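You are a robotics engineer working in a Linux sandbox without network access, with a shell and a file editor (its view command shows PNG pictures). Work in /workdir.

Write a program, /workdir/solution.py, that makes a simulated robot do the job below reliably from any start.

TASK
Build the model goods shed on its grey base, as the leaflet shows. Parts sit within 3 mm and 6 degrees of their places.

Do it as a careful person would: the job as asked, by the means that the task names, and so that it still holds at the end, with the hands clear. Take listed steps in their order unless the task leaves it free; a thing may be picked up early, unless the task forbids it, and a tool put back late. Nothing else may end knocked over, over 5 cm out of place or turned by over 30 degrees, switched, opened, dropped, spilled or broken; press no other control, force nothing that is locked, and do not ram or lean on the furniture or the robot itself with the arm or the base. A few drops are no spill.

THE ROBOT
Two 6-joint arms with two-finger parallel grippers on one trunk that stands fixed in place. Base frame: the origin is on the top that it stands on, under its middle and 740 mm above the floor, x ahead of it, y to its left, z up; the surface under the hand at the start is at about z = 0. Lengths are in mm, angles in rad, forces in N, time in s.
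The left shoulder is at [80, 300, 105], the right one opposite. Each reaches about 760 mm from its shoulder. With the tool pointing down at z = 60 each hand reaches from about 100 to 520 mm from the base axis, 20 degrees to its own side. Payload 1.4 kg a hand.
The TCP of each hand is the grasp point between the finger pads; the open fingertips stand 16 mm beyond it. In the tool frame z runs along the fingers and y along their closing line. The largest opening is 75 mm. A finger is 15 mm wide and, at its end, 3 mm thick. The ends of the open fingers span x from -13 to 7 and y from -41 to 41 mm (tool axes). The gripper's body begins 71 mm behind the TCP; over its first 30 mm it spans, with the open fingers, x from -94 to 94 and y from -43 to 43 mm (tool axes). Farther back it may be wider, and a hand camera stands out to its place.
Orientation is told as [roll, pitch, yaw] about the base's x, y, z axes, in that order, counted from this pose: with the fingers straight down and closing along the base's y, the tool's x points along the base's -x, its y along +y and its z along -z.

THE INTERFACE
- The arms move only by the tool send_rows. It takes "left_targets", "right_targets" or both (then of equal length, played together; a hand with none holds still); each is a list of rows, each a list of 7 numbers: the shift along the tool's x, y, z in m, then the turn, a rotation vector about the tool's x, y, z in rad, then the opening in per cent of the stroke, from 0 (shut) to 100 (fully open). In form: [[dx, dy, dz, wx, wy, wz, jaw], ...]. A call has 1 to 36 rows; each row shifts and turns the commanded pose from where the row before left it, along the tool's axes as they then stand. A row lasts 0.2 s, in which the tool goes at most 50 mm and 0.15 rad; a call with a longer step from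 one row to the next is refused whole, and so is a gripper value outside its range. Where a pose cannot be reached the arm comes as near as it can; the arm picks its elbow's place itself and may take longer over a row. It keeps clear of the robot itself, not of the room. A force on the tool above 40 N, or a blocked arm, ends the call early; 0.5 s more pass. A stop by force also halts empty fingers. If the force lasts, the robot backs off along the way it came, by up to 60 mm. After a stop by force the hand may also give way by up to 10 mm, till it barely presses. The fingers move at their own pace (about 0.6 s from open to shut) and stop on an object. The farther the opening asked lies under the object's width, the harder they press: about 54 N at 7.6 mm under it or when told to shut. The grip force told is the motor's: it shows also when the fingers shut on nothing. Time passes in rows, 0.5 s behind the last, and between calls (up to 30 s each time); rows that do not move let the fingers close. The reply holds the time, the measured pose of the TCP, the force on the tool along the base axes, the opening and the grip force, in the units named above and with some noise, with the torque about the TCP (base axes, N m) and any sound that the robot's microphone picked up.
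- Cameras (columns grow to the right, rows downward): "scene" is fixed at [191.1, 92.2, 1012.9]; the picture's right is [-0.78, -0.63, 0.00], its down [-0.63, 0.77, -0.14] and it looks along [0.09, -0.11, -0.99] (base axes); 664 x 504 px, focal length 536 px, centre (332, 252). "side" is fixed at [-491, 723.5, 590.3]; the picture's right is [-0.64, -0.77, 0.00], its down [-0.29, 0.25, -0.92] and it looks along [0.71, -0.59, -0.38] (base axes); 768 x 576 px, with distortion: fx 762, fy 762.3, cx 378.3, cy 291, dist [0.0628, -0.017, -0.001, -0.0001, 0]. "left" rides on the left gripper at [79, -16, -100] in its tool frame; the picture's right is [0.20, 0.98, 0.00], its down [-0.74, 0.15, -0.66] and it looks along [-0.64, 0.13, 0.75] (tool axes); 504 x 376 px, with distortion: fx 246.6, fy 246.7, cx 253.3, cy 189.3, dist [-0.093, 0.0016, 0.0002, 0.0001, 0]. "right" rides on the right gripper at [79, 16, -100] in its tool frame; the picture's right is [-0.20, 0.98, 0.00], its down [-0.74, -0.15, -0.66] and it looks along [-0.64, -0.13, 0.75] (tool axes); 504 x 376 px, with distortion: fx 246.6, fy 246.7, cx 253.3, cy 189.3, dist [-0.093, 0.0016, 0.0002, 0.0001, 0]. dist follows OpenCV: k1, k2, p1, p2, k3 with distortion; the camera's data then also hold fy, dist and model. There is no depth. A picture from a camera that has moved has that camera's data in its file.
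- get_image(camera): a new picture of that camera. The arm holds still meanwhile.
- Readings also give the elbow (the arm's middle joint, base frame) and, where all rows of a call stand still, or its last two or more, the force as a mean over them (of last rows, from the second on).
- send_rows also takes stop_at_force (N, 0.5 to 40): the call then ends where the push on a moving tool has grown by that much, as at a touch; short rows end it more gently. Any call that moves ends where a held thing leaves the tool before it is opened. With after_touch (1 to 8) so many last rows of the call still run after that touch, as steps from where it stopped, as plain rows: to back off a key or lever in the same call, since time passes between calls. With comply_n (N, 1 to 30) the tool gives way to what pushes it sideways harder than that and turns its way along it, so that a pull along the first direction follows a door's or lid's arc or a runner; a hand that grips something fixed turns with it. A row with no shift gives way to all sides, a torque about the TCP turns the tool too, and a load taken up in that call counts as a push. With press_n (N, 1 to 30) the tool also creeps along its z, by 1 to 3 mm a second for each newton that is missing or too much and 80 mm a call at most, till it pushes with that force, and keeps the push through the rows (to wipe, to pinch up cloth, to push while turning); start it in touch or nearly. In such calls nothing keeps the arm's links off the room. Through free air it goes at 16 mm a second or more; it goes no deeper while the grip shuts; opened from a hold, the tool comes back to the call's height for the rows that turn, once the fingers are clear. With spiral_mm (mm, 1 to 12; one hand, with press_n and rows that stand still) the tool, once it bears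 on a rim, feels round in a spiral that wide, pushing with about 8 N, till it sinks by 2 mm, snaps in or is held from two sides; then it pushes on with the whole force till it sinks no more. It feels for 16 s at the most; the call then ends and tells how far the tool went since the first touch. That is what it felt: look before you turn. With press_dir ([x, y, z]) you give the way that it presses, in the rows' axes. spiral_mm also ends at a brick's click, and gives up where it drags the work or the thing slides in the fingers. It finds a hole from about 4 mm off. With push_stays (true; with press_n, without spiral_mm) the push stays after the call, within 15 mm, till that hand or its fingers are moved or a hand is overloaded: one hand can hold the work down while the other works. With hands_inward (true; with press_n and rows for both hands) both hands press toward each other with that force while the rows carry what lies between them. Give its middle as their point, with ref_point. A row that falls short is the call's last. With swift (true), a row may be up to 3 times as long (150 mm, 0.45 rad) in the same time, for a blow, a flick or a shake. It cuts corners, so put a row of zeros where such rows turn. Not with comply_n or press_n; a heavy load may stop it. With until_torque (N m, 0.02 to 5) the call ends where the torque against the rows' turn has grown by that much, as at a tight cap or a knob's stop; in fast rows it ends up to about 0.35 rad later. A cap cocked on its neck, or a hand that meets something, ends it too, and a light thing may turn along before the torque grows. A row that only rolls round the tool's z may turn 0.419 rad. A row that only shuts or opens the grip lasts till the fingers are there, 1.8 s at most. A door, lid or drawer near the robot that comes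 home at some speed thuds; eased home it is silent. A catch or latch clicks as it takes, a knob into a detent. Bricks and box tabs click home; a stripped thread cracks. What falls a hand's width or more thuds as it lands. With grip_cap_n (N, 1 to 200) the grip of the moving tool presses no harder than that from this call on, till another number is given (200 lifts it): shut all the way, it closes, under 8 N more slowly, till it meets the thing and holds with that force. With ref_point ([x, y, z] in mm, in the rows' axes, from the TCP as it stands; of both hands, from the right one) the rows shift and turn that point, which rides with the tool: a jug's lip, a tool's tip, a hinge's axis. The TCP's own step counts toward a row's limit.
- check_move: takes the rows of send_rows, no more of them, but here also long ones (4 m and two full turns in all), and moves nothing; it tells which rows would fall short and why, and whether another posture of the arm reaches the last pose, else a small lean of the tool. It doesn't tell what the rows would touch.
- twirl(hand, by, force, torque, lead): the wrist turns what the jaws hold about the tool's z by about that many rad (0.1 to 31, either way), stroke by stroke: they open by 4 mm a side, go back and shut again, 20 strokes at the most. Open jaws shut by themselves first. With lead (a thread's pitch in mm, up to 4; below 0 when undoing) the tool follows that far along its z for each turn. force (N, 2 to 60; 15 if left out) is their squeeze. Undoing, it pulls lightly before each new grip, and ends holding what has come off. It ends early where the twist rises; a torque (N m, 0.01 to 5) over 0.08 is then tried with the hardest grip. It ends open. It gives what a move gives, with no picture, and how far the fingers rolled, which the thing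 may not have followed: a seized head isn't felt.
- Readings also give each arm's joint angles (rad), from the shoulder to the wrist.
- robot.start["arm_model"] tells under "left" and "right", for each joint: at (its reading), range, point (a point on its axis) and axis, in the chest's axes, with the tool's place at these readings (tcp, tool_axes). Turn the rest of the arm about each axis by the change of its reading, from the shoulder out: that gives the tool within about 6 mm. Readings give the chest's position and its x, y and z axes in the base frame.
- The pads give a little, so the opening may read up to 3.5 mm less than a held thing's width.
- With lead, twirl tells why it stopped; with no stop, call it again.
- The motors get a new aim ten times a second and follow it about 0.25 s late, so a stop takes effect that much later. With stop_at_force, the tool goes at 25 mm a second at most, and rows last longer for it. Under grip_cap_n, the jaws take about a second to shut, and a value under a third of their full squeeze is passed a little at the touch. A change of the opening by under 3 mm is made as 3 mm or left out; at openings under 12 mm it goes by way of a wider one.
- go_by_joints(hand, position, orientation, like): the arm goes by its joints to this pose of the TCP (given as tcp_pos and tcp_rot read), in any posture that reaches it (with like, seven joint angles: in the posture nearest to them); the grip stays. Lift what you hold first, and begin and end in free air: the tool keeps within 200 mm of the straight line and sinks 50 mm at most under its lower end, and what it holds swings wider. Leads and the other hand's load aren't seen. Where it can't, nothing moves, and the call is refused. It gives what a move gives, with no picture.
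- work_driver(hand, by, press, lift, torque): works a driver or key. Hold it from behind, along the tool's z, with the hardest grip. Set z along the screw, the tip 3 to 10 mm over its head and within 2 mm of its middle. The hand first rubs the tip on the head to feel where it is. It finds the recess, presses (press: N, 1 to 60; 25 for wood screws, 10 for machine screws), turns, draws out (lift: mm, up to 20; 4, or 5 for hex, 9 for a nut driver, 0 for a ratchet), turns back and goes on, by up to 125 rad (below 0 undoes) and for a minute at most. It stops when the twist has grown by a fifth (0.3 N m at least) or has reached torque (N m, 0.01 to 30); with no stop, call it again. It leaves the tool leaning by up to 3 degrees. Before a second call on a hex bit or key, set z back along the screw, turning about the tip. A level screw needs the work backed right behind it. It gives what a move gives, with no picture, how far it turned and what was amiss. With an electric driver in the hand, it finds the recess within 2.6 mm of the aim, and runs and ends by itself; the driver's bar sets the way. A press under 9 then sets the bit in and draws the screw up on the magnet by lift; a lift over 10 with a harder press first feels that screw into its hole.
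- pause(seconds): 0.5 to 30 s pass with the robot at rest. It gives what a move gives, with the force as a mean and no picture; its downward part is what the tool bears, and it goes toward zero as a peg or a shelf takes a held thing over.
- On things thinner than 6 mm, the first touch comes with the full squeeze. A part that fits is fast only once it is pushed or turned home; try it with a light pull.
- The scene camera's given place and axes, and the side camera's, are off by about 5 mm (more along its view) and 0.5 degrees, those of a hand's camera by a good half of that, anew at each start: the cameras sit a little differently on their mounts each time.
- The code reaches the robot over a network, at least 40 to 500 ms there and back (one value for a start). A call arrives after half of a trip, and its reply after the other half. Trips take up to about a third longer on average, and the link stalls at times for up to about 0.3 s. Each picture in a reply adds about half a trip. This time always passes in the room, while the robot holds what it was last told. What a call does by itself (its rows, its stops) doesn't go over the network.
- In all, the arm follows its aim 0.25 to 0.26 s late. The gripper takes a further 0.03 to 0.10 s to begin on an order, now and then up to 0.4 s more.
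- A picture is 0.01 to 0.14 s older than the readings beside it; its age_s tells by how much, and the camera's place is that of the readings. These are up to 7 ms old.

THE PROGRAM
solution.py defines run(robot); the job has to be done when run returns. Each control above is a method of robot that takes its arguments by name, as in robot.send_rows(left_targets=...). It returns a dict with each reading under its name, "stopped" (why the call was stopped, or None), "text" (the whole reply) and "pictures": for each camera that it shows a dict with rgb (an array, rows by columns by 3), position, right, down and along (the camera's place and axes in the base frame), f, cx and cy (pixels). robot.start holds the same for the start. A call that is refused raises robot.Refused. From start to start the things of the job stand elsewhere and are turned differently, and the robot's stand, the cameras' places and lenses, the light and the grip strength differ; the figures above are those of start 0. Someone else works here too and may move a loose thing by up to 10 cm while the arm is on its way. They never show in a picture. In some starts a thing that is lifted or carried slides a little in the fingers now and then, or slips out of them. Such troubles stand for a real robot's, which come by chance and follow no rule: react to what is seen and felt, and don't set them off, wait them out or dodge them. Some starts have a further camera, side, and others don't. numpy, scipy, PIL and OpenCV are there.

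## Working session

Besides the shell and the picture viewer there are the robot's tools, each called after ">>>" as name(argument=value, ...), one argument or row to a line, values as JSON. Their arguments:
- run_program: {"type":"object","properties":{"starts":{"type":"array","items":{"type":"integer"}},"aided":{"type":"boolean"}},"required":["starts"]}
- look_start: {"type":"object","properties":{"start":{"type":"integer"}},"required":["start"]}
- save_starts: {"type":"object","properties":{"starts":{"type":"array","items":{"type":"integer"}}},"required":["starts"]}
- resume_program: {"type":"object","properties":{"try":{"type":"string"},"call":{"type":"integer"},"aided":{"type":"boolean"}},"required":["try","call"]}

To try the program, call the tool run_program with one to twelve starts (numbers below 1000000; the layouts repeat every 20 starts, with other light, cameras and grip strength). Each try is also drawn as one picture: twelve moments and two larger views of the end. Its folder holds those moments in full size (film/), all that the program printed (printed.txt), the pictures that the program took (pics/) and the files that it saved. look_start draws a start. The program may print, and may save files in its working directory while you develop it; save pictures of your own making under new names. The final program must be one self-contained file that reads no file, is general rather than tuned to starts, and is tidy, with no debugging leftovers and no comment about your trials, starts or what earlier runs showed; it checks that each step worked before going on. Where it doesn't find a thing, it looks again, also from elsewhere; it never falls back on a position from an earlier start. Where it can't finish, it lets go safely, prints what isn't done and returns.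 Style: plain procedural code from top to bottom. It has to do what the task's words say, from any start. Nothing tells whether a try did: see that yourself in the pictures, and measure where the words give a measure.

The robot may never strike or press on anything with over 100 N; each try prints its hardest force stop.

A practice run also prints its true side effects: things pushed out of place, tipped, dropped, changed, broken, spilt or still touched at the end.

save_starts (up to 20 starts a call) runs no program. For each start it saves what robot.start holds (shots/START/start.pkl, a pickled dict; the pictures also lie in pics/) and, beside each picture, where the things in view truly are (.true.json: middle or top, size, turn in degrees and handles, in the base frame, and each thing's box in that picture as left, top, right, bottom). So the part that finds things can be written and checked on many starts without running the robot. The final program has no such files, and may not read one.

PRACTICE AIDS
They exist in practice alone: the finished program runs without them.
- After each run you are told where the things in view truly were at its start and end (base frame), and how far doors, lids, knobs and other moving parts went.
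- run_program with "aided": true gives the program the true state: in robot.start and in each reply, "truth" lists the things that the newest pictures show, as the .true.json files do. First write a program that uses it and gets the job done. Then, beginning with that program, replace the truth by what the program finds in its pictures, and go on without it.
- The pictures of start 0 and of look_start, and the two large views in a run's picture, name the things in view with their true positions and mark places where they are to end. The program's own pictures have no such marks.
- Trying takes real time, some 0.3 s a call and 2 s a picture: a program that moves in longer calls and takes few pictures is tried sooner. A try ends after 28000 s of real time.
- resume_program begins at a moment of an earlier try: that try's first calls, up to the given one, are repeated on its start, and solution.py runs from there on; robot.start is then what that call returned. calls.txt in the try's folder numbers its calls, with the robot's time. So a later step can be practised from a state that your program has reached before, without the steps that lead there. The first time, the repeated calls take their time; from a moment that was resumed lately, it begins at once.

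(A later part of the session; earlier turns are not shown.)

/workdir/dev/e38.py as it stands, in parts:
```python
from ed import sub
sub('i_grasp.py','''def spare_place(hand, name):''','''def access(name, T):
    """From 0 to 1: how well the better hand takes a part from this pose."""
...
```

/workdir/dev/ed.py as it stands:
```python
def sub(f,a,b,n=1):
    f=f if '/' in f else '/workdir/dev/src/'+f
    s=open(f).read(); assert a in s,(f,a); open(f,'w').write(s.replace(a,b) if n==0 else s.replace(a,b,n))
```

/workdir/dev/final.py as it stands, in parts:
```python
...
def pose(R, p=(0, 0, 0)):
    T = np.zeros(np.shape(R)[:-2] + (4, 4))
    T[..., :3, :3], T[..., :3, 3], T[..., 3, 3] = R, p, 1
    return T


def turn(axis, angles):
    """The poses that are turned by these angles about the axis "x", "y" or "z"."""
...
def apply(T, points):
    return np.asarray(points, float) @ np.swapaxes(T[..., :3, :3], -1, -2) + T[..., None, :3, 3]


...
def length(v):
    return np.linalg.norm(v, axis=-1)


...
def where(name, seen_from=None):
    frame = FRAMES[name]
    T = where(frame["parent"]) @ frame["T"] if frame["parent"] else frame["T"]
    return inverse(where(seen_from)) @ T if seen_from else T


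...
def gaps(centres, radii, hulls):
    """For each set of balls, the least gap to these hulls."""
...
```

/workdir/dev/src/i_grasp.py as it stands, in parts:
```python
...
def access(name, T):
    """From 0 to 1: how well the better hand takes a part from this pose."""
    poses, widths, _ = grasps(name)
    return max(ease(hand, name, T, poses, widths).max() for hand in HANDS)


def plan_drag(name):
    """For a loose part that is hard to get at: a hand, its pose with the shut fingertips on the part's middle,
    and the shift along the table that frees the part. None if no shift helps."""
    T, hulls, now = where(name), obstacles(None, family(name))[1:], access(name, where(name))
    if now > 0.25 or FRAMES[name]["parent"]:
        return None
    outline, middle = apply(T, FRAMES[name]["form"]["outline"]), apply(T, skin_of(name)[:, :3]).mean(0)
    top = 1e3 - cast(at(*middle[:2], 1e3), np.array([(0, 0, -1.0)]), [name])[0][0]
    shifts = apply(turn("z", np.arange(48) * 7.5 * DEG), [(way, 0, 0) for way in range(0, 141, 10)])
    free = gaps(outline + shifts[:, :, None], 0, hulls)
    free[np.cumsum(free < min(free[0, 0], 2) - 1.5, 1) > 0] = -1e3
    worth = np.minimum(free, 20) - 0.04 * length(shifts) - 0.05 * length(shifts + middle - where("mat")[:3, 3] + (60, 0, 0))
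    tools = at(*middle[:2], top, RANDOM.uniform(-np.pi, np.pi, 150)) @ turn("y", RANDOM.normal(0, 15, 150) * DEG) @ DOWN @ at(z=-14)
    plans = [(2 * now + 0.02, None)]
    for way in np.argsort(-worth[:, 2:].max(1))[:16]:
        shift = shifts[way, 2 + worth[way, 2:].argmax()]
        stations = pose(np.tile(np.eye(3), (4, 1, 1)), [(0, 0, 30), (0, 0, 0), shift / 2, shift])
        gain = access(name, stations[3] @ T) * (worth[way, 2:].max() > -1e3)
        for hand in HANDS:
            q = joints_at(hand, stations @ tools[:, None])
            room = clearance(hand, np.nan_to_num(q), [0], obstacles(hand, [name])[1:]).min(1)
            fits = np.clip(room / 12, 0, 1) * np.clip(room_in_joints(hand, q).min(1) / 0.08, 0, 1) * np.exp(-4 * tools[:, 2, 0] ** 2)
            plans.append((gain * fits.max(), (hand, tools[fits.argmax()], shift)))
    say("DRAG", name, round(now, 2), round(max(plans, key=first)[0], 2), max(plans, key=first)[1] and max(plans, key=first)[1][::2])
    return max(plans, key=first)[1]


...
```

```bash
cd /workdir; cat dev/src/h_look.py; cat dev/t62.py dev/main_cold.py dev/main_dev.py dev/main_drop.py dev/f.sh dev/sm.sh
```

```text
# ---------------------------------------------------------------- looking

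# How far each loose thing must be turned each way to show all its looks, in degrees.
YAW_SPANS = {"base": 180, "roof": 180, "beam": 90, "chimney": 45, "barrel": 0, "vent": 90, "pot": 0, "mat": 5, "leaflet": 10}
TWINS = {"base": 180, "roof": 180, "vent": 90}  # turned by this, they look much the same from afar
ROUGHLY, TUMBLED, UNSETTLED = spread(6, 6, 0.3, 0.05, 0.05, 4), spread(2.5, 2.5, 2.5, 5, 5, 5), spread(2, 1, 2, 1.5, 1.5, 1)
CREEP, SLID = spread(0.15, 0.02, 0.3, 0.05, 0.2, 0.05), spread(0.5, 0, 0.5, 0, 3.5, 0)
# How a part may have moved in the fingers: down by so many mm, and tipped toward its heavier end by so many degrees.
SLIDES = [(down, 0) for down in (0, -4, 3, 7, 11, 15)] + list(itertools.product((2, 9), (8, 16, 25, 35)))


def picture(robot, camera):
    return make_view(camera + " camera", robot.get_image(camera=camera)["pictures"][camera])


def share_of(shown, names):
    """The share of the edges of these things that a fit has found; 0 if hardly any are in view."""
    counts, shares = np.array([shown.get(name, (0, 0)) for name in names], float).reshape(-1, 2).T
    return counts @ shares / counts.sum() if counts.sum() >= 14 else 0.0


def confirm(view, names):
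    """Fits these things to the picture and keeps the fit if their edges show. Things that
    spoil it are left out and count as unsure from then on. Returns the things that show."""
    before = remember()
    shown = fit(view, names) if names else {}
    missed = [name for name, (count, share) in shown.items() if count >= 40 and share < 0.2]
    rest = [name for name in names if name not in missed]
    if missed and share_of(shown, rest) > 0.4:
        recall(before)
        shown = fit(view, rest)
    if share_of(shown, rest) <= 0.4:
        recall(before)
        return []
    for name in missed:
        FRAMES[name]["sure"] = False
    return [name for name in rest if share_of(shown, [name]) > 0.4]


def spot(view, name, cov, enough):
    """Seeks a thing, with all that is on it, round its mapped pose and that of its twin. True if enough of its edges show."""
    before, results = remember(), []
    for twin in {0, TWINS.get(name, 0)}:
        FRAMES[name]["T"] = FRAMES[name]["T"] @ turn("z", twin * DEG)
        loosen(name, cov)
        fit(view, family(name))
        results.append((share_of(fit(view, family(name)), family(name)), remember()))
        recall(before)
    share, best = max(results, key=first)
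    say("  share", name, round(share, 2))
    if share > enough:
        recall(best)
        for other in family(name):
            FRAMES[other]["sure"] = True
    return share > enough


def check_grip(view, hand, room):
    """Fits the held part where it has been in the fingers or, if that is clearly better and
    shows in the picture, where it may have slid to, with this much room below it."""
    held, grip, before = ARMS[hand]["held"], hand + " grip", remember()
    down, results = np.r_[-where(grip)[2, :3] * (1, 0, 1), 0, 0, 0], [(0.3, before)]

    def outline(seen_from):
        return apply(where(held, seen_from), FRAMES[held]["form"]["outline"])

    unmoved, lever = project(view, outline(view["camera"])), np.cross(outline(grip).mean(0) - (0, 0, 8), down[:3])[1]
    for slid, tipped in SLIDES:
        if slid > room + 2 or tipped and (abs(lever) < 10 or max(map(first, results[:7])) > 0.5):
            continue
        FRAMES[grip]["T"] = FRAMES[grip]["T"] @ nudge(slid * down) @ at(z=8) @ turn("y", np.sign(lever) * tipped * DEG) @ at(z=-8)
        loosen(grip, SLID + 6 * np.outer(down, down) if slid else CREEP)
        fit(view, [held])
        if not slid:
            results.append((agreement(view, held), remember()))
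        else:
            shows = length(project(view, outline(view["camera"])) - unmoved).mean() > 2.2
            results.append((shows * agreement(view, held) - max(0.05, 0.22 * (1 - results[1][0])), remember()))
        recall(before)
    recall(max(results, key=first)[1])
    say("  NOTE slid" if max(results, key=first)[0] > max(results[1][0], 0.3) else "  grip shares", np.array([r[0] for r in results[1:]]), six(offset(before[1][grip]["T"], FRAMES[grip]["T"])))


def look(robot, hand, name=None, may_hide=False, room=20.0):
    """Takes a picture and corrects the map by it. True unless it fails to show this thing where it is mapped."""
    view, held = picture(robot, hand), ARMS[hand]["held"]
    if held:
        check_grip(view, hand, room)
    shown = confirm(view, [other for other in scenery() if FRAMES[other]["sure"]])
    if not name or FRAMES[name]["sure"] and set(shown) & set(family(name)):
        return True
    if may_hide and len(expected_edges(view, family(name))["index"]) < 40:
        return True
    FRAMES[name]["sure"] = False
    if FRAMES[name]["parent"] or held or lean_of(where(name)) > 4 * DEG:
        return spot(view, name, 0.05 * ROUGHLY if FRAMES[name]["parent"] or held else 0.2 * TUMBLED, 0.45)
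    return spot(view, name, ROUGHLY, 0.65)


def viewpoint(points, names, earlier):
    """A hand and joint angles from which its camera has these points, and many edges of these things,
    in view, from another side than in these earlier camera poses."""
    middle, size = points.mean(0), length(np.ptp(points, axis=0))
    count, best = 600, []
    for hand in HANDS:
        tilt, aside = RANDOM.normal(-5, 15, count) * DEG, RANDOM.normal(0, 8, count) * DEG
        farther = 1 + 0.8 * RANDOM.random(count) ** 2
        T = turn("z", RANDOM.uniform(-np.pi, np.pi, count)) @ turn("x", aside) @ turn("y", tilt) @ DOWN
        sight = unit(RANDOM.normal((0, -0.33, 1), (0.12, 0.06, 0), (count, 3))) * ((150 + 0.35 * size) * farther)[:, None]
        T[:, :3, 3] = middle - apply(T @ FRAMES[hand + " camera"]["T"], sight[:, None])[:, 0]
        q = joints_at(hand, T)
        usable = np.flatnonzero(room_in_joints(hand, q) > 0.05)
        if not len(usable):
            continue
        margin = 15 + 2 * min(doubt(hand)[2], 12)
        usable = usable[clearance(hand, q[usable], [STROKE], obstacles(hand), load_of(hand)) > margin]
        cost = 3 * farther + np.abs(tilt) + np.abs(aside) + 0.15 * length(np.nan_to_num(q) - ARMS[hand]["q"])
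        for C in earlier:
            sides = unit((T @ FRAMES[hand + " camera"]["T"])[:, :3, 3] - middle)
            cost += 3 * np.exp(-np.square(length(sides - unit(C[:3, 3] - middle)) / 0.7))
        for k in usable[np.argsort(cost[usable])[:12]]:
            put("lookout", T[k] @ FRAMES[hand + " camera"]["T"], np.zeros((6, 6)))
            edges = np.bincount(expected_edges({**FIRST_VIEWS[hand], "camera": "lookout"}, names)["index"], minlength=len(names))
            best.append((cost[k] - 3 * np.log(edges + 5).mean(), hand, q[k]))
    return min(best, key=first)[1:] if best else None


def face(robot, name, earlier, margin=0.0, besides=()):
    """Brings a hand's camera before a thing, with this margin round it and these other things in view. Returns the hand, or None."""
    points = apply(where(name), FRAMES[name]["form"]["outline"])
    chosen = viewpoint(np.concatenate([points - (margin, margin, 0), points + (margin, margin, 0)]), [*family(name), *besides], earlier)
    if chosen:
        ARMS[chosen[0]]["jaw"] = STROKE
    return chosen[0] if chosen and travel(robot, *chosen) else None


def inspect(robot, name):
    """Looks at a thing from near by, and if need be from elsewhere. True if it is where it is mapped."""
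    earlier = []
    for _ in range(2):
        hand = face(robot, name, earlier)
        if hand and look(robot, hand, name):
            return True
        earlier += [where(hand + " camera")] if hand else []
    return False


def gauge(robot, name, support):
    """Measures anew, from two sides or more, how a part sits on its support."""
    loosen(name, UNSETTLED)
    earlier = []
    for count in range(5):
        hand = face(robot, name, earlier, 10, [support])
        if hand and look(robot, hand, name, may_hide=True):
            earlier.append(where(hand + " camera"))
        say("  gauged", name, hand, hand and where(hand + " camera", "base")[:3, 3].round(), six(offset(nearest_seat(name), where(name, support))), doubt(name, support)[:3])
        if len(earlier) > 1 and (doubt(name, support)[:3] < 0.25 + 0.12 * count).all():
            break


def seek(view, name, area, shunned=(1e4, 1e4)):
    """Maps an upright thing where the fixed camera's picture shows it best, away from the shunned spot. True if it shows."""
    put(name, at(*area.mean(0)), ROUGHLY, None, FORMS[kind_of(name)])
    found = [T for score, T in candidates(view, name, YAW_SPANS[name] * DEG, area) if score > 0 and length(T[:2, 3] - shunned) > 15]
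    if found:
        FRAMES[name]["T"] = found[0]
        confirm(view, [name])
        loosen(name, ROUGHLY)
    FRAMES[name]["absent"] = not found
    return bool(found)


def round_the_mat():
    return np.clip(where("mat")[:2, 3] + [(-500, -400), (300, 400)], *WORK_AREA)


def fixed_view(robot, heading):
    for hand in HANDS:
        park(robot, hand, heading)
    return picture(robot, "scene")


def overview(robot, ahead=None):
    """The fixed camera's picture with the arms parked. What they hide is filled in from a picture with the arms ahead."""
    ahead, view = ahead or fixed_view(robot, 0.0), fixed_view(robot, 2.3)
    hidden = np.zeros(view["rgb"].shape[:2], np.uint8)
    for hand, arm in ARMS.items():
        centres, radii = arm_balls(hand, arm["q"], hand_balls(hand, [STROKE]))
        seen = apply(inverse(where(view["camera"])), centres)
        for pixel, radius in zip(project(view, seen), (radii + 15) * view["focal"][0] / seen[:, 2]):
            cv2.circle(hidden, pixel.astype(int).tolist(), int(radius), 1, -1)
    return {**view, "rgb": np.where(hidden[..., None], ahead["rgb"], view["rgb"])}


def judge(views, name, poses):
    """Fits a thing to these pictures from each of these poses and keeps the best fit, if it shows well in two of them."""
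    before, results = remember(), [(0.0, None)]
    for T in poses:
        put(name, T, TUMBLED if name in STEPS else ROUGHLY)
        shares = [share_of(fit(view, family(name)), family(name)) for view in 2 * views][len(views):]
        say("  judged", T[:3, 3], T[:3, 2], np.array(shares), np.array([agreement(view, name) for view in views]))
        if sorted(shares)[-2] > 0.55:
            results.append((sum(agreement(view, name) for view in views), remember()))
        recall(before)
    if len(results) > 1:
        recall(max(results, key=first)[1])
        FRAMES[name]["sure"] = True
    return len(results) > 1


def locate(robot, name):
    """Makes sure where a thing is. If it is not where it is mapped, looks again and again, from
    other sides, at the place where the pictures so far make it likeliest to be."""
    absent = FRAMES[name]["absent"]
    if not absent and inspect(robot, name):
        return True
    last, area, views, searched = where(name), round_the_mat(), [], []
    for other in family(name):
        FRAMES[other]["sure"] &= name not in STEPS
    view = overview(robot)
    if name in LOOSE and not absent and seek(view, name, area, last[:2, 3]) and inspect(robot, name):
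        return True
    put(name, last, TUMBLED)
    FRAMES[name]["absent"] = True
    clues = [clue(view, name)]
    for count in range(12):
        found = resting_poses(clues, name, area, last[:3, 3], searched)
        say("  found", name, [(round(float(score), 2), T[:3, 3].round(), T[:3, 2]) for score, T in found])
        FRAMES[name].update(T=found[0][1], absent=False)
        if len(views) > 1 and judge(views[-3:], name, [T for score, T in found if score > 0.6 * found[0][0]] + [last]):
            return True
        if views:
            searched.append(apply(where(name), skin_of(name)[:, :3]).mean(0))
        if found[0][0] < 0.1:
            FRAMES[name]["T"] = at(*np.clip(last[:2, 3] + RANDOM.normal(0, 25 * count, 2), *area))
        hand = face(robot, name, [view["pose"] for view in clues[1:]], 0 if views and found[0][0] > 0.5 else 50)
        FRAMES[name]["absent"] = True
        if hand:
            view = picture(robot, hand)
            confirm(view, [other for other in scenery() if FRAMES[other]["sure"]])
            clues.append(clue(view, name))
            views.append({**view, "camera": f"lookout {len(views) % 3}"})
            put(views[-1]["camera"], np.eye(4), np.zeros((6, 6)), view["camera"])
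            hang(views[-1]["camera"], None)
    FRAMES[name].update(T=last, absent=absent)
    return False


def enter_kit():
    """The mat with the two racks on it, and the parts that stand in those."""
    put("mat", np.eye(4), ROUGHLY, None, FORMS["mat"])
    for rack, place in (("post rack", at(-98, -225)), ("wall rack", at(-53, 225))):
        put(rack, place, spread(2, 2, 0.3, 0.05, 0.05, 0.7), "mat", FORMS[rack])
    for name, (rack, place) in RACKED.items():
        put(name, place, spread(0.4, 0.4, 0.1, 0.3, 0.2, 0.6), rack, FORMS[kind_of(name)])


def beside_the_mat():
    """Hulls for other people's work on either side of the mat: low things, tall things and leaflets."""
    parts = [(360, block(340, 800, (0, 35), "lead")), (405, block(340, 800, (0, 110), "lead")),
             (450, plate([(155, 0), (310, 270), (410, 0)], 800, "lead"))]
    return [moved_hull(part["planes"], where("mat") @ at(y=side * (gap + 400))) for gap, part in parts for side in (-1, 1)]


def survey(robot):
    """Maps the work area from the fixed camera; returns whether the kit is there."""
    pictures = robot.start["pictures"]
    enter_arms(robot.start)
    enter_fixtures(pictures["scene"]["position"])
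    put("scene camera", camera_pose(pictures["scene"]), np.zeros((6, 6)))
    FIXTURES["unknown"] = [box((150, 900), (-900, 900), (0, 100), "lead")["planes"]]
    for hand in HANDS:
        FIRST_VIEWS[hand] = make_view(hand + " camera", pictures[hand])
        confirm(FIRST_VIEWS[hand], [f"{hand} finger {side}" for side in FINGERS])
        set_aim(robot, hand)
    view = FIRST_VIEWS["scene"] = overview(robot, make_view("scene camera", pictures["scene"]))
    enter_kit()
    if not seek(view, "mat", WORK_AREA + [(200, 300), (-200, -300)]):
        return False
    seek(view, "leaflet", where("mat")[:2, 3] + [(60, -150), (220, 150)])
    FIXTURES["unknown"] = beside_the_mat()
    for name in LOOSE:
        seek(view, name, round_the_mat())
    return True
from dv import *
f=glob.glob('../runs/038_start3008/ck_*.pkl')[0]
cov,fr,arms,fx,ln,done=pickle.load(open(f,'rb'));FIXTURES.update(fx)
L=runlog(38);load(L[len(L)-1],-1)
name='gable 2'
Ts=[where('base')@STEPS[name][1]@s@nudge(np.array([105.73,374.93,-7.7,-86.5*DEG,-45.29*DEG,65.64*DEG])) for s in symmetries(name)]
put(name,max(Ts,key=lambda T:T[1,3]),TUMBLED)
print(where(name).round(2),where('mat')[:3,3],where('wall rack')[:3,3])
if __name__=='__main__':
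  T, hulls = where(name), obstacles(None, family(name))[1:]
  outline = apply(T, FRAMES[name]["form"]["outline"])
  print([(k,round(float(gaps(outline,0,[h])),1)) for k,h in enumerate(hulls) if gaps(outline,0,[h])<30])
  shifts = apply(turn("z", np.arange(48) * 7.5 * DEG), [(way, 0, 0) for way in range(0, 141, 10)])
  free = gaps(outline + shifts[:, :, None], 0, hulls)
  for k in range(20,42,2): print(k*7.5,free[k].round().astype(int),[round(float(access(name,at(*shifts[k,j])@T)),2) for j in (4,7,14)])
"""resumes without a saved map: surveys anew, with the first steps taken as done"""
import sys; sys.path.insert(0,'/workdir/dev')
from dv import *
import dv
DONE,LOST,STOP=8,'gable 2','gable 2'
class Fresh:
    def __init__(s,r): s.r=r;s.start={**r.pause(seconds=0.5),'pictures':{c:r.get_image(camera=c)['pictures'][c] for c in ('scene','left','right')}}
    def __getattr__(s,k): return getattr(s.r,k)
def run(robot):
  try:
    robot=Fresh(robot);survey(robot)
    for n in list(STEPS)[:DONE]: put(n,STEPS[n][1],spread(.5,.5,.2,.3,.3,.5),'base')
    FRAMES[LOST]['absent']=True
    for name in ("post rack","wall rack",*LOOSE): locate(robot,name)
    checkpoint(robot,LOST)
    say('RESULT',build_step(robot,LOST))
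  finally: dump()
import sys; sys.path.insert(0,'/workdir/dev')
from dv import *
import dv
RESUME=None
def run(robot):
  try:
    if RESUME: restore(RESUME[0]);enter_fixtures(where("scene camera")[:3,3]);build(robot);[park(robot,h) for h in HANDS];print(undone())
    else: dv.run(robot)
    picture(robot,'scene')
    for n in ('chimney','vent','barrel','pot'):
        if FRAMES[n]['sure']: say('END',n,six(offset(nearest_seat(n),where(n,STEPS[n][0]))))
  finally: dump()
import sys; sys.path.insert(0,'/workdir/dev')
from dv import *
import dv
RESUME=None
PLANS={0:['post 1','post 3','post 5'],1:['post 2','post 4','post 6'],2:['partition','gable 2','plain'],3:['gable 1','window 1','door'],4:['beam','chimney','roof'],5:['vent','barrel','pot'],6:['roof','beam'],7:['window 2'],8:['pot','chimney','barrel','vent']}
ARMED=[]
class Dropper:
    """opens the jaws once on the way"""
    def __init__(s,r): s.r=r;s.rng=np.random.default_rng(int(os.getcwd().split('start')[-1]))
    def __getattr__(s,k): return getattr(s.r,k)
    def send_rows(s,**k):
        for h in HANDS:
            rows=k.get(h+'_targets')
            if rows and ARMS[h]['held'] in ARMED and len(rows)>=12 and ARMS[h].setdefault('calls',0)>=0:
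                ARMS[h]['calls']+=1
                if ARMS[h]['calls']>1 or abs(sum(r[5] for r in rows))>.1:
                    ARMS[h]['calls']=0;ARMED.clear();j=int(s.rng.integers(2,len(rows)-7));rows=rows[:j+2];say('NOTE DROP TEST',ARMS[h]['held'],j)
                    for r in rows[j:]: r[6]=min(100,(ARMS[h]['width']+14)/.75)
                    r=s.r.send_rows(**{h+'_targets':rows+[[0]*6+[rows[-1][6]]]*2+[[0]*7]*5});r['stopped']='test';return r
        return s.r.send_rows(**k)
def run(robot):
  robot=Dropper(robot);drops=PLANS[int(os.getcwd().split('start')[-1])//1000%10]
  try:
    k0=0
    if RESUME: restore(RESUME[0]);k0=RESUME[1]
    else:
      survey(robot)
      for name in ("post rack","wall rack","base","roof","beam","chimney","barrel","vent","pot"): locate(robot,name)
    names=drops if drops[0] in LOOSE else list(STEPS)[:list(STEPS).index(drops[-1])+1]
    for k,name in list(enumerate(names))[k0:]:
        checkpoint(robot,k);ARMED[:]=[name] if name in drops else []
        if name in LOOSE:
            for pl in sorted(spare_places(name),key=lambda p:length(p[1][:2,3]-where('base')[:2,3])):
                m=plan_move(name,pl)
                if length(pl[1][:2,3]-where(name)[:2,3])>100 and m and length(m[3][1][:3,3]-pl[1][:3,3])<1: STEPS[name]=pl;break
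        if not build_step(robot,name): say('NOTE FAILED',name)
    fixed_view(robot,2.3)
  finally: dump()
f () { grep -v -e '  fit' -e 'grip shares' -e ' route .*True' -e 'pass_through.*True' -e 'plan_move' -e viewpoint -e ' approach ' -e ' opening ' -e '  way ' -e '  share ' -e ' judged ' -e 'spot .*True' -e 'inspect .*True' $1/say.txt | awk -F'[][]' -v a=${2:-0} -v b=${3:-99999} '$2>=a && $2<=b' | sed 's/  */ /g; s/\] \[[^]]*\] grip/] grip/; s/array//g' | cut -c1-${4:-150}; }
#!/bin/bash
for d in /workdir/runs/$1*; do echo "== $d $(tail -1 $d/say.txt | cut -c1-8)"; grep -e TAPS $d/say.txt | sed 's/.*TAPS //; s/ \([0-9]*\)$/:\1/' | tr '\n' ',' ; echo; grep -e 'False' -e 'NOTE' $d/say.txt | cut -c1-130 | head -${2:-14}; tail -2 $d/printed.txt 2>/dev/null; done
```

```bash
cd /workdir/dev; cat > /tmp/e1.py <<'EOF'
from ed import sub
sub('i_grasp.py','''    shifts = apply(turn("z", np.arange(48) * 7.5 * DEG), [(way, 0, 0) for way in range(0, 141, 10)])
    free = gaps(outline + shifts[:, :, None], 0, hulls)
    free[np.cumsum(free < min(free[0, 0], 2) - 1.5, 1) > 0] = -1e3
    worth = np.minimum(free, 20) - 0.04 * length(shifts) - 0.05 * length(shifts + middle - where("mat")[:3, 3] + (60, 0, 0))
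''','''    shifts = apply(turn("z", np.arange(24) * 15 * DEG), [(way, 0, 0) for way in range(0, 121, 10)])
    free = gaps(outline + shifts[:, :, None], 0, hulls)
    passable = np.cumprod(free > min(free[0, 0], 2) - 1.5, 1) > 0
''')
sub('i_grasp.py','''    for way in np.argsort(-worth[:, 2:].max(1))[:16]:
        shift = shifts[way, 2 + worth[way, 2:].argmax()]
        stations = pose(np.tile(np.eye(3), (4, 1, 1)), [(0, 0, 30), (0, 0, 0), shift / 2, shift])
        gain = access(name, stations[3] @ T) * (worth[way, 2:].max() > -1e3)
        for hand in HANDS:
''','''    for way, far in np.argwhere(passable & (np.arange(13) % 4 == 0))[:]:
        shift = shifts[way, far]
        stations = pose(np.tile(np.eye(3), (4, 1, 1)), [(0, 0, 30), (0, 0, 0), shift / 2, shift])
        gain = far and access(name, stations[3] @ T) * np.interp(free[way, far], (-5, 15), (0.6, 1)) * (1 - far / 60)
        for hand in HANDS if gain > max(map(first, plans)) else ():
''')
EOF
PYTHONPATH=. python /tmp/e1.py; cat > t63.py <<'EOF'
from t62 import *
import time
t=time.time();p=plan_drag(name);print(time.time()-t,p)
EOF
OMP_NUM_THREADS=1 python t63.py; cat dv.py | head -70
```

```text
[[  0.23  -0.05  -0.97 402.82]
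 [  0.94  -0.25   0.23 278.65]
 [ -0.26  -0.97  -0.01  10.41]
 [  0.     0.     0.     1.  ]] [397.35 -45.73   0.25] [344.72 179.08   0.36]
DRAG gable 2 0.0 0.09 ('left', array([-115.91,  -31.06,    0.  ]))
1.2297136783599854 ('left', array([[ -0.99,   0.04,   0.13, 359.23],
       [  0.04,   1.  ,  -0.01, 287.86],
       [ -0.13,   0.  ,  -0.99,  27.07],
       [  0.  ,   0.  ,   0.  ,   1.  ]]), array([-115.91,  -31.06,    0.  ]))
"""dev harness: the core plus logging, aided map, overlays"""
import glob,pickle,json,sys,time,os
sys.path.insert(0,'/workdir/dev')
for _f in sorted(glob.glob('/workdir/dev/src/[a-z]_*.py')): exec(compile(open(_f).read(),_f,'exec'))
from camu import sheet,start
np.set_printoptions(precision=2,suppress=True,linewidth=200)
KIND={'goods shed base':'base','grooved timber post':'post','door panel':'door','window panel':'window','plain brick panel':'plain','plastered partition':'partition','brick gable':'gable','ridge beam':'beam','slate roof':'roof'}
def truth_of(s): return json.load(open(f'/workdir/shots/{s%20}/pics/000_scene.true.json'))['things']
def aided_map(truth,leaf=((470,257),(507,-143))):
    x,y=truth[1]['centre'][0]+25,truth[1]['centre'][1]-48
    put('mat',at(x+98,y+225),spread(3,3,.1,.01,.01,.1),form=FORMS['mat'])
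    put('post rack',at(x,y),spread(.5,.5,.1,.02,.02,.2),form=FORMS['post rack']);put('wall rack',at(x+45,y+450),spread(2,2,.1,.02,.02,.2),form=FORMS['wall rack'])
    n={}
    for t in truth:
        k=KIND[t['name']];n[k]=n.get(k,0)+1;name=f'{k} {n[k]}' if k in('post','window','gable') else k
        put(name,at(*t['centre'][:2],t['foot_top_z'][0],t['yaw']*DEG),spread(.7,.7,.1,.05,.05,.6) if k in('base','roof','beam') else spread(.6,.6,.1,.2,.2,.6),form=FORMS[k])
    A,B=np.array(leaf,float);u=unit(B-A);m=np.array([-u[1],u[0]])
    FIXTURES['leaflet']=[solid([(*(p+m*d),z) for p in(A-5*u,B+5*u) for d,z in((0,0),(150,262),(250,0))],'lead')['planes']]
LOG=[];_picture=picture;_fit=fit;T0=time.time()
def picture(robot,hand):
    dump();v=_picture(robot,hand);LOG.append(dict(view={**v,'rgb':v['rgb'].astype(np.uint8),'slopes':{}},hand=hand,arms={h:dict(a) for h,a in ARMS.items()},before=small(remember()),fits=[]));v['n']=len(LOG)-1;return v
def small(m): return m[0].astype(np.float32)[:6*len(m[1]),:6*len(m[1])].copy(),{n:{k:v for k,v in f.items() if k not in('form','gain')} for n,f in m[1].items()}
def fit(view,names):
    t=time.time();r=_fit(view,names)
    if 'n' in view and LOG[view['n']]: LOG[view['n']]['fits'].append((names,r,small(remember())[1]))
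    say('  fit',view.get('n'),{k:(int(c),round(float(s),2)) for k,(c,s) in r.items() if c},f'{time.time()-t:.1f}s');return r
OUT=[]
def say(*a):
    OUT.append(' '.join(str(x) for x in a))
    if os.path.basename(os.getcwd())=='dev': print(OUT[-1])
    else: open('say.txt','a').write(f'[{time.time()-T0:.0f}] '+OUT[-1]+'\n')
def dump():
    os.makedirs('L',exist_ok=True)
    for i,l in enumerate(LOG):
        if l is not None: pickle.dump(l,open(f'L/{i:03d}.pkl','wb'))
        if i<len(LOG)-1: LOG[i]=None
class Lazy:
    def __init__(s,d): s.f=sorted(glob.glob(d+'/L/*.pkl'))
    def __len__(s): return len(s.f)
    def __getitem__(s,i): return pickle.load(open(s.f[i],'rb'))
def rundir(n,s=''): return sorted(glob.glob(f'/workdir/runs/{n:03d}_*{s}'))[0]
def runlog(n,s=''): return Lazy(rundir(n,s))
def form_of(n): return FINGERS[int(n.split()[-1])] if 'finger' in n else FORMS.get(kind_of(n))
def load(l,k=None):
    """sets the map to before a logged picture (k None) or after its k-th fit"""
    cov,fr=l['before'];fr=fr if k is None or not l['fits'] else l['fits'][k][2]
    FRAMES.clear();COV[:]=0;COV[:len(cov),:len(cov)]=cov;ARMS.clear();ARMS.update({h:dict(a) for h,a in l['arms'].items()})
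    for n,f in fr.items(): FRAMES[n]={**f,'form':form_of(n),'gain':np.eye(len(COV))[f['rows']]}
    for h in HANDS: place_arm(h)
    return {**l['view'],'rgb':l['view']['rgb'].astype(np.float32),'slopes':{}}
def overlay(view,names,s=2,crop=None,gam=0.7):
    im=(255*(view['rgb']/255)**gam).astype(np.uint8);im=cv2.resize(im,None,fx=s,fy=s,interpolation=cv2.INTER_CUBIC)
    e=expected_edges(view,names) if names else {'index':[]}
    if len(e['index']):
        px,_=edge_pixels(view,e);m,w=measure(view,e,px,2.5)
        for p,a,b in zip(px,m,w): cv2.circle(im,tuple(int(round(v*16)) for v in (p+.5)*s-.5),14,(0,255,0) if abs(a)<1 and b>.3 else (255,255,0) if b>.3 else (255,0,255),-1,cv2.LINE_AA,4)
    return im if crop is None else im[int(crop[2]*s):int(crop[3]*s),int(crop[0]*s):int(crop[1]*s)]
def show(n,idx,s=1.5,cols=3,crop=(52,452,0,260),names=None,k=-1,st='',out='a'):
    L=runlog(n,st) if isinstance(n,int) else n;ims=[]
    for i in idx:
        v=load(L[i],k);ims.append(overlay(v,[x for x in things() if 'finger' not in x or L[i]['hand'] in x] if names is None else names,s,crop))
    sheet(ims,cols,f'/workdir/v/{out}.png',1,list(idx))
def rect(view,T,ax,ra,rb,off,s=8,gam=0.6,grid=10):
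    """view of the plane of thing pose T (camera axes) spanned by axes ax=(a,b); b is up"""
    a=np.arange(ra[0],ra[1],1/s);b=np.arange(rb[1],rb[0],-1/s);A,B=np.meshgrid(a,b);P=np.full((A.size,3),float(off));P[:,ax[0]]=A.ravel();P[:,ax[1]]=B.ravel()
    m=project(view,apply(T,P)).astype(np.float32).reshape(*A.shape,2)
    im=(255*(np.clip(cv2.remap(view['rgb'],m[...,0],m[...,1],cv2.INTER_CUBIC),0,255)/255.)**gam).astype(np.uint8)
    for x in range(-200,201,grid):
        for y in range(-200,201,grid): cv2.circle(im,(int((x-ra[0])*s),int((rb[1]-y)*s)),2 if x==0 or y==0 else 1,(0,255,255),-1)
    return im
```

```bash
cd /workdir/dev; cat > /tmp/e1.py <<'EOF'
from ed import sub
sub('i_grasp.py','np.argwhere(passable & (np.arange(13) % 4 == 0))[:]:','np.argwhere(passable & (np.arange(13) % 4 == 0)):')
sub('i_grasp.py','fits = np.clip(room / 12, 0, 1) *','fits = np.interp(room, (-3, 2, 12), (0, 0.6, 1)) *')
EOF
PYTHONPATH=. python /tmp/e1.py; OMP_NUM_THREADS=1 python t63.py; cp main_cold.py ../solution.py; cd ..; . dev/f.sh; f runs/038_start3008 | tail -20; tail -3 runs/038_start3008/calls.txt
```

```text
[[  0.23  -0.05  -0.97 402.82]
 [  0.94  -0.25   0.23 278.65]
 [ -0.26  -0.97  -0.01  10.41]
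 [  0.     0.     0.     1.  ]] [397.35 -45.73   0.25] [344.72 179.08   0.36]
DRAG gable 2 0.0 0.19 ('left', array([-115.91,  -31.06,    0.  ]))
1.1803624629974365 ('left', array([[ -1.  ,   0.05,   0.06, 360.28],
       [  0.05,   1.  ,  -0.  , 287.83],
       [ -0.06,   0.  ,  -1.  ,  27.17],
       [  0.  ,   0.  ,   0.  ,   1.  ]]), array([-115.91,  -31.06,    0.  ]))
[585] seated? gable 2 True [105.73 374.93 -7.7 -86.5 -45.29 65.64] [0.57 0.88 0.43 0.58 0.36 1.01]
[585] DRAG gable 2 0.0 0.02 None
[586] STEP gable 2 left 0.0 tilt 15 lean 0 [-8. 0. 42.] 5.5 0.97 base [58. 0. 18.] 0
[586] seated? gable 2 True [105.73 374.93 -7.7 -86.5 -45.29 65.64] [0.57 0.88 0.43 0.58 0.36 1.01]
[586] DRAG gable 2 0.0 0.02 None
[586] STEP gable 2 left 0.0 tilt 15 lean 0 [-8. 0. 42.] 5.5 0.97 base [58. 0. 18.] 0
[586] seated? gable 2 True [105.73 374.93 -7.7 -86.5 -45.29 65.64] [0.57 0.88 0.43 0.58 0.36 1.01]
[587] DRAG gable 2 0.0 0.02 None
[587] STEP gable 2 left 0.0 tilt 15 lean 0 [-8. 0. 42.] 5.5 0.97 base [58. 0. 18.] 0
[587] seated? gable 2 True [105.73 374.93 -7.7 -86.5 -45.29 65.64] [0.57 0.88 0.43 0.58 0.36 1.01]
[588] DRAG gable 2 0.0 0.02 None
[588] STEP gable 2 left 0.0 tilt 15 lean 0 [-8. 0. 42.] 5.5 0.97 base [58. 0. 18.] 0
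[588] seated? gable 2 True [105.73 374.93 -7.7 -86.5 -45.29 65.64] [0.57 0.88 0.43 0.58 0.36 1.01]
[589] DRAG gable 2 0.0 0.02 None
[589] STEP gable 2 left 0.0 tilt 15 lean 0 [-8. 0. 42.] 5.5 0.97 base [58. 0. 18.] 0
[589] seated? gable 2 True [105.73 374.93 -7.7 -86.5 -45.29 65.64] [0.57 0.88 0.43 0.58 0.36 1.01]
[590] DRAG gable 2 0.0 0.02 None
[590] STEP gable 2 left 0.0 tilt 15 lean 0 [-8. 0. 42.] 5.5 0.97 base [58. 0. 18.] 0
[590] build_step gable 2 -> False 47.0s
[590] RESULT False
351 919.1 s go_by_joints
352 926.3 s send_rows
353 926.6 s get_image
```

>>> resume_program(
  try="037_start3008",
  call=283,
)

```text
start 3008: the program ran to its end; ended at 2089 s after 522 calls; force stops 0; side effects: none; picture: runs/039_start3008/film.png
truly, at the start (base frame, mm): goods shed base middle [319.0, -52.0, 10.0], turned -84.0 degrees; grooved timber post middle [260.0, -227.0, 41.0], turned -90.0 degrees; grooved timber post middle [260.0, -275.0, 41.0], turned -90.0 degrees; grooved timber post middle [260.0, -323.0, 41.0], turned -90.0 degrees; grooved timber post middle [310.0, -227.0, 41.0], turned -90.0 degrees; grooved timber post middle [310.0, -275.0, 41.0], turned -90.0 degrees; grooved timber post middle [310.0, -323.0, 41.0], turned -90.0 degrees; door panel middle [261.0, 127.0, 35.0], turned -90.0 degrees; window panel middle [307.0, 127.0, 35.0], turned -90.0 degrees; window panel middle [353.0, 127.0, 35.0], turned -90.0 degrees; plain brick panel middle [399.0, 127.0, 35.0], turned -90.0 degrees; plastered partition middle [261.0, 217.0, 50.0], turned -90.0 degrees; brick gable middle [330.0, 217.0, 50.0], turned -90.0 degrees; brick gable middle [400.0, 217.0, 50.0], turned -90.0 degrees; ridge beam middle [464.0, 218.0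, 8.0], turned -87.0 degrees; slate roof middle [431.0, -299.0, 26.0], turned -85.0 degrees
truly, at the end (base frame, mm): goods shed base middle [319.0, -52.0, 10.0], turned -84.0 degrees; grooved timber post middle [358.0, -38.0, 42.0], turned 5.0 degrees; grooved timber post middle [286.0, -114.0, 42.0], turned 6.0 degrees; grooved timber post middle [365.0, -105.0, 42.0], turned -82.0 degrees; grooved timber post middle [270.0, 21.0, 42.0], turned -84.0 degrees; grooved timber post middle [350.0, 30.0, 42.0], turned -174.0 degrees; grooved timber post middle [278.0, -47.0, 42.0], turned 97.0 degrees; door panel middle [261.0, 127.0, 35.0], turned -90.0 degrees; window panel middle [307.0, 127.0, 35.0], turned -90.0 degrees; window panel middle [353.0, 127.0, 35.0], turned -90.0 degrees; plain brick panel middle [399.0, 126.0, 35.0], turned -90.0 degrees; plastered partition middle [317.0, -42.0, 64.0], turned 7.0 degrees; brick gable middle [310.0, 25.0, 64.0], turned 7.0 degrees; brick gable middle [325.0, -110.0, 64.0], turned 6.0 degrees; ridge beam middle [464.0, 218.0, 8.0], turned -87.0 degrees; slate roof middle [431.0, -299.0, 26.0], turned -85.0 degrees
```

```bash
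cd /workdir; . dev/f.sh; f runs/039_start3008 | tail -60; cat runs/039_start3008/printed.txt | tail -3
```

```text
[717] seen True [ 2.26 -1.96 9.81 -0.22 -0. -0.45] 9.8 [1.35 1.49 0.38] grip [ 0.69 -0.01 2.17 0.21 0.33 -0.03]
[723] lowered, by readings [ 3.07 5.01 0.74 1.15 -0.13 -0.62] 0.9 [0. 0.] 0 missed [ 1. -1.63]
[724] seen True [ 3.29 5.01 1.74 1.27 -0.27 -0.66] 2.0 [1.37 1.5 0.39] grip [ 0.76 -0.01 2.21 0.26 0.37 -0.04]
[724] TAPS gable 2 1
[724] insert left gable 2 -> True 22.9s
[729] spot gable 2 -> False 0.1s
[735] spot gable 2 -> False 0.1s
[747] spot gable 2 -> False 0.1s
[747] inspect gable 2 -> False 18.1s
[765] found gable 2 [(0.12, ([171., -96., 85.]), ([ 0.38, 0. , -0.92])), (0.11, ([ 193., -112., 87.]), ([-0.11, 0.34, -0.93])), (0.1, ([ 210., -110., 
[775] found gable 2 [(0.47, ([ 168., -124., 5.]), ([ 0.16, -0.07, 0.98])), (0.28, ([ 173., -118., 89.]), ([ 0.12, -0.21, -0.97])), (0.26, ([ 193., -14
[782] found gable 2 [(0.67, ([187., -69., 3.]), ([ 0.06, -1. , 0.01])), (0.61, ([ 186., -150., 9.]), ([ 0.06, 1. , -0.07])), (0.53, ([240., -96., 5.])
[783] locate gable 2 -> True 54.1s
[783] seated? gable 2 True [-141.26 -25.54 -13.53 -89.92 -10.04 9.15] [0.32 0.5 0.3 0.29 0.3 0.52]
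[788] STEP gable 2 left 0.0 tilt 40 lean 0 [ -0. -13.79 46.57] 70.8 0.27 None [197.96 204.64 0. ] 0
[822] grip [-1.34 0. 1.13 -0. -0.57 -0. ] [0.66 0.15 0.65 0.3 0.25 0.4 ]
[826] take left gable 2 -> True 37.5s
[827] carry gable 2 [ 7. 16.] 2.8 13
[827] route left -> False 0.6s
[829] carry gable 2 [ 7. 16.] 3.5 22
[829] route left -> False 0.6s
[831] carry gable 2 [ 7. 16.] 3.5 22
[831] route left -> False 0.8s
[831] pass_through left -> False 5.0s
[831] insert left gable 2 -> False 5.0s
[832] NOTE aside gable 2
[834] carry gable 2 [ 7. 22.] -0.2 60
[841] seen True [ 12.81 -31.37 4.27 0.97 -0.45 0.05] 32.9 [1.21 0.34 1.2 ] grip [-1.6 0.12 0.91 -0.05 -0.55 0.14]
[845] seen True [-0.29 -3.79 0.56 0.84 -0.17 0.54] 5.2 [1.21 0.31 1.17] grip [-1.64 0.15 1.03 -0.01 -0.54 0.11]
[849] lowered, by readings [ 1.56 0.65 -2.95 -0.56 0.13 0.14] -0.6 [0. 0.] 0 missed [-0.27 6.73]
[850] seen True [ 2.15 -0.55 -2.95 -0.57 -0.03 0.06] 0.6 [1.22 0.32 1.18] grip [-1.66 0.17 1.03 -0.04 -0.41 0.09]
[850] TAPS gable 2 1
[850] insert left gable 2 -> True 17.5s
[854] seated? gable 2 True [136.34 -26.08 -14.89 -89.78 3.14 -3.29] [0.24 0.25 0.3 0.14 0.19 0.18]
[859] STEP gable 2 left 0.01 tilt 40 lean 0 [ -0. -13.79 66.57] 70.8 0.27 None [167.54 68.18 0. ] 0
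[877] grip [ 1.41 -0. -0.54 0. 0.16 -0. ] [0.68 0.15 0.67 0.3 0.25 0.4 ]
[881] take left gable 2 -> True 21.7s
[882] carry gable 2 [46. 20.] -0.0 79
[895] seen True [12.08 -3.86 34.74 -0.8 -0.86 0.39] 35.3 [1.09 1.18 0.72] grip [ 0.74 0.02 -0.92 0.02 0.11 -0.02]
[898] seen True [ 0.43 -1.36 12.32 -0.5 -0.09 -0.06] 12.4 [1.08 1.15 0.71] grip [ 0.68 0.04 -0.99 0.03 0.12 -0.05]
[903] lowered, by readings [-0.68 1.42 1.19 0.53 0.15 -0.24] 1.3 [0. 0.] 0 missed [ 1. -0.82]
[904] seen True [-0.8 1.42 0.99 0.55 0.14 -0.17] 1.1 [1.08 1.15 0.74] grip [ 0.66 0.05 -1.03 0.05 0.11 -0.07]
[904] TAPS gable 2 1
[904] insert left gable 2 -> True 23.5s
[910] seated? gable 2 True [ 149.94 -192.62 -17.2 0.38 0.14 -23.46] [0.51 0.31 1.28 0.26 0.4 0.43]
[910] STEP gable 2 right 0.99 tilt 10 lean 0 [ 0. 0. 66.] 5.5 1.0 base [58. 0. 18.] 0
[933] grip [ 0.6 0. 0.16 -0. -0.26 0. ] [0.71 0.15 0.78 0.3 0.32 0.4 ]
[933] rise cut 100 10 12 7.4
[938] take right gable 2 -> True 27.8s
[939] carry gable 2 [ 9. 30.] 0.1 35
[951] seen True [ 2.11 -2.06 95.25 -0.03 -6.19 0.03] 99.1 [0.4 0.22 0.55] grip [-0.19 -0.01 -0.01 0.01 -0.34 -0.07]
[956] seen True [ 2.59 -1.67 68.25 -0.37 -5.69 -0.01] 71.8 [0.32 0.18 0.48] grip [-0.25 -0.02 0.02 0.03 -0.39 -0.07]
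[964] lowered, by readings [-0.26 -0.44 48.57 -0.09 0.17 0.08] 48.7 [0. 0.] -1 missed [ 1.01 -0.5 ]
[966] seen True [-0.15 -0.84 48.87 -0.19 0.05 0.01] 48.9 [0.41 0.17 0.43] grip [-0.24 -0.01 -0.05 0.03 -0.38 -0.08]
[972] lowered, by readings [-0.09 -0.15 0.24 -0.09 0.37 0.03] 0.5 [0. 0.] -1 missed [ 1.01 -0.5 ]
[973] seen True [-0.28 -0.37 0.54 -0.13 0.3 -0.07] 0.7 [0.48 0.16 0.4 ] grip [-0.2 -0.01 -0.01 0.03 -0.4 -0.09]
[973] TAPS gable 2 1
[973] insert right gable 2 base -> True 35.5s
[979] build_step gable 2 -> False 861.1s
[979] RESULT False
```

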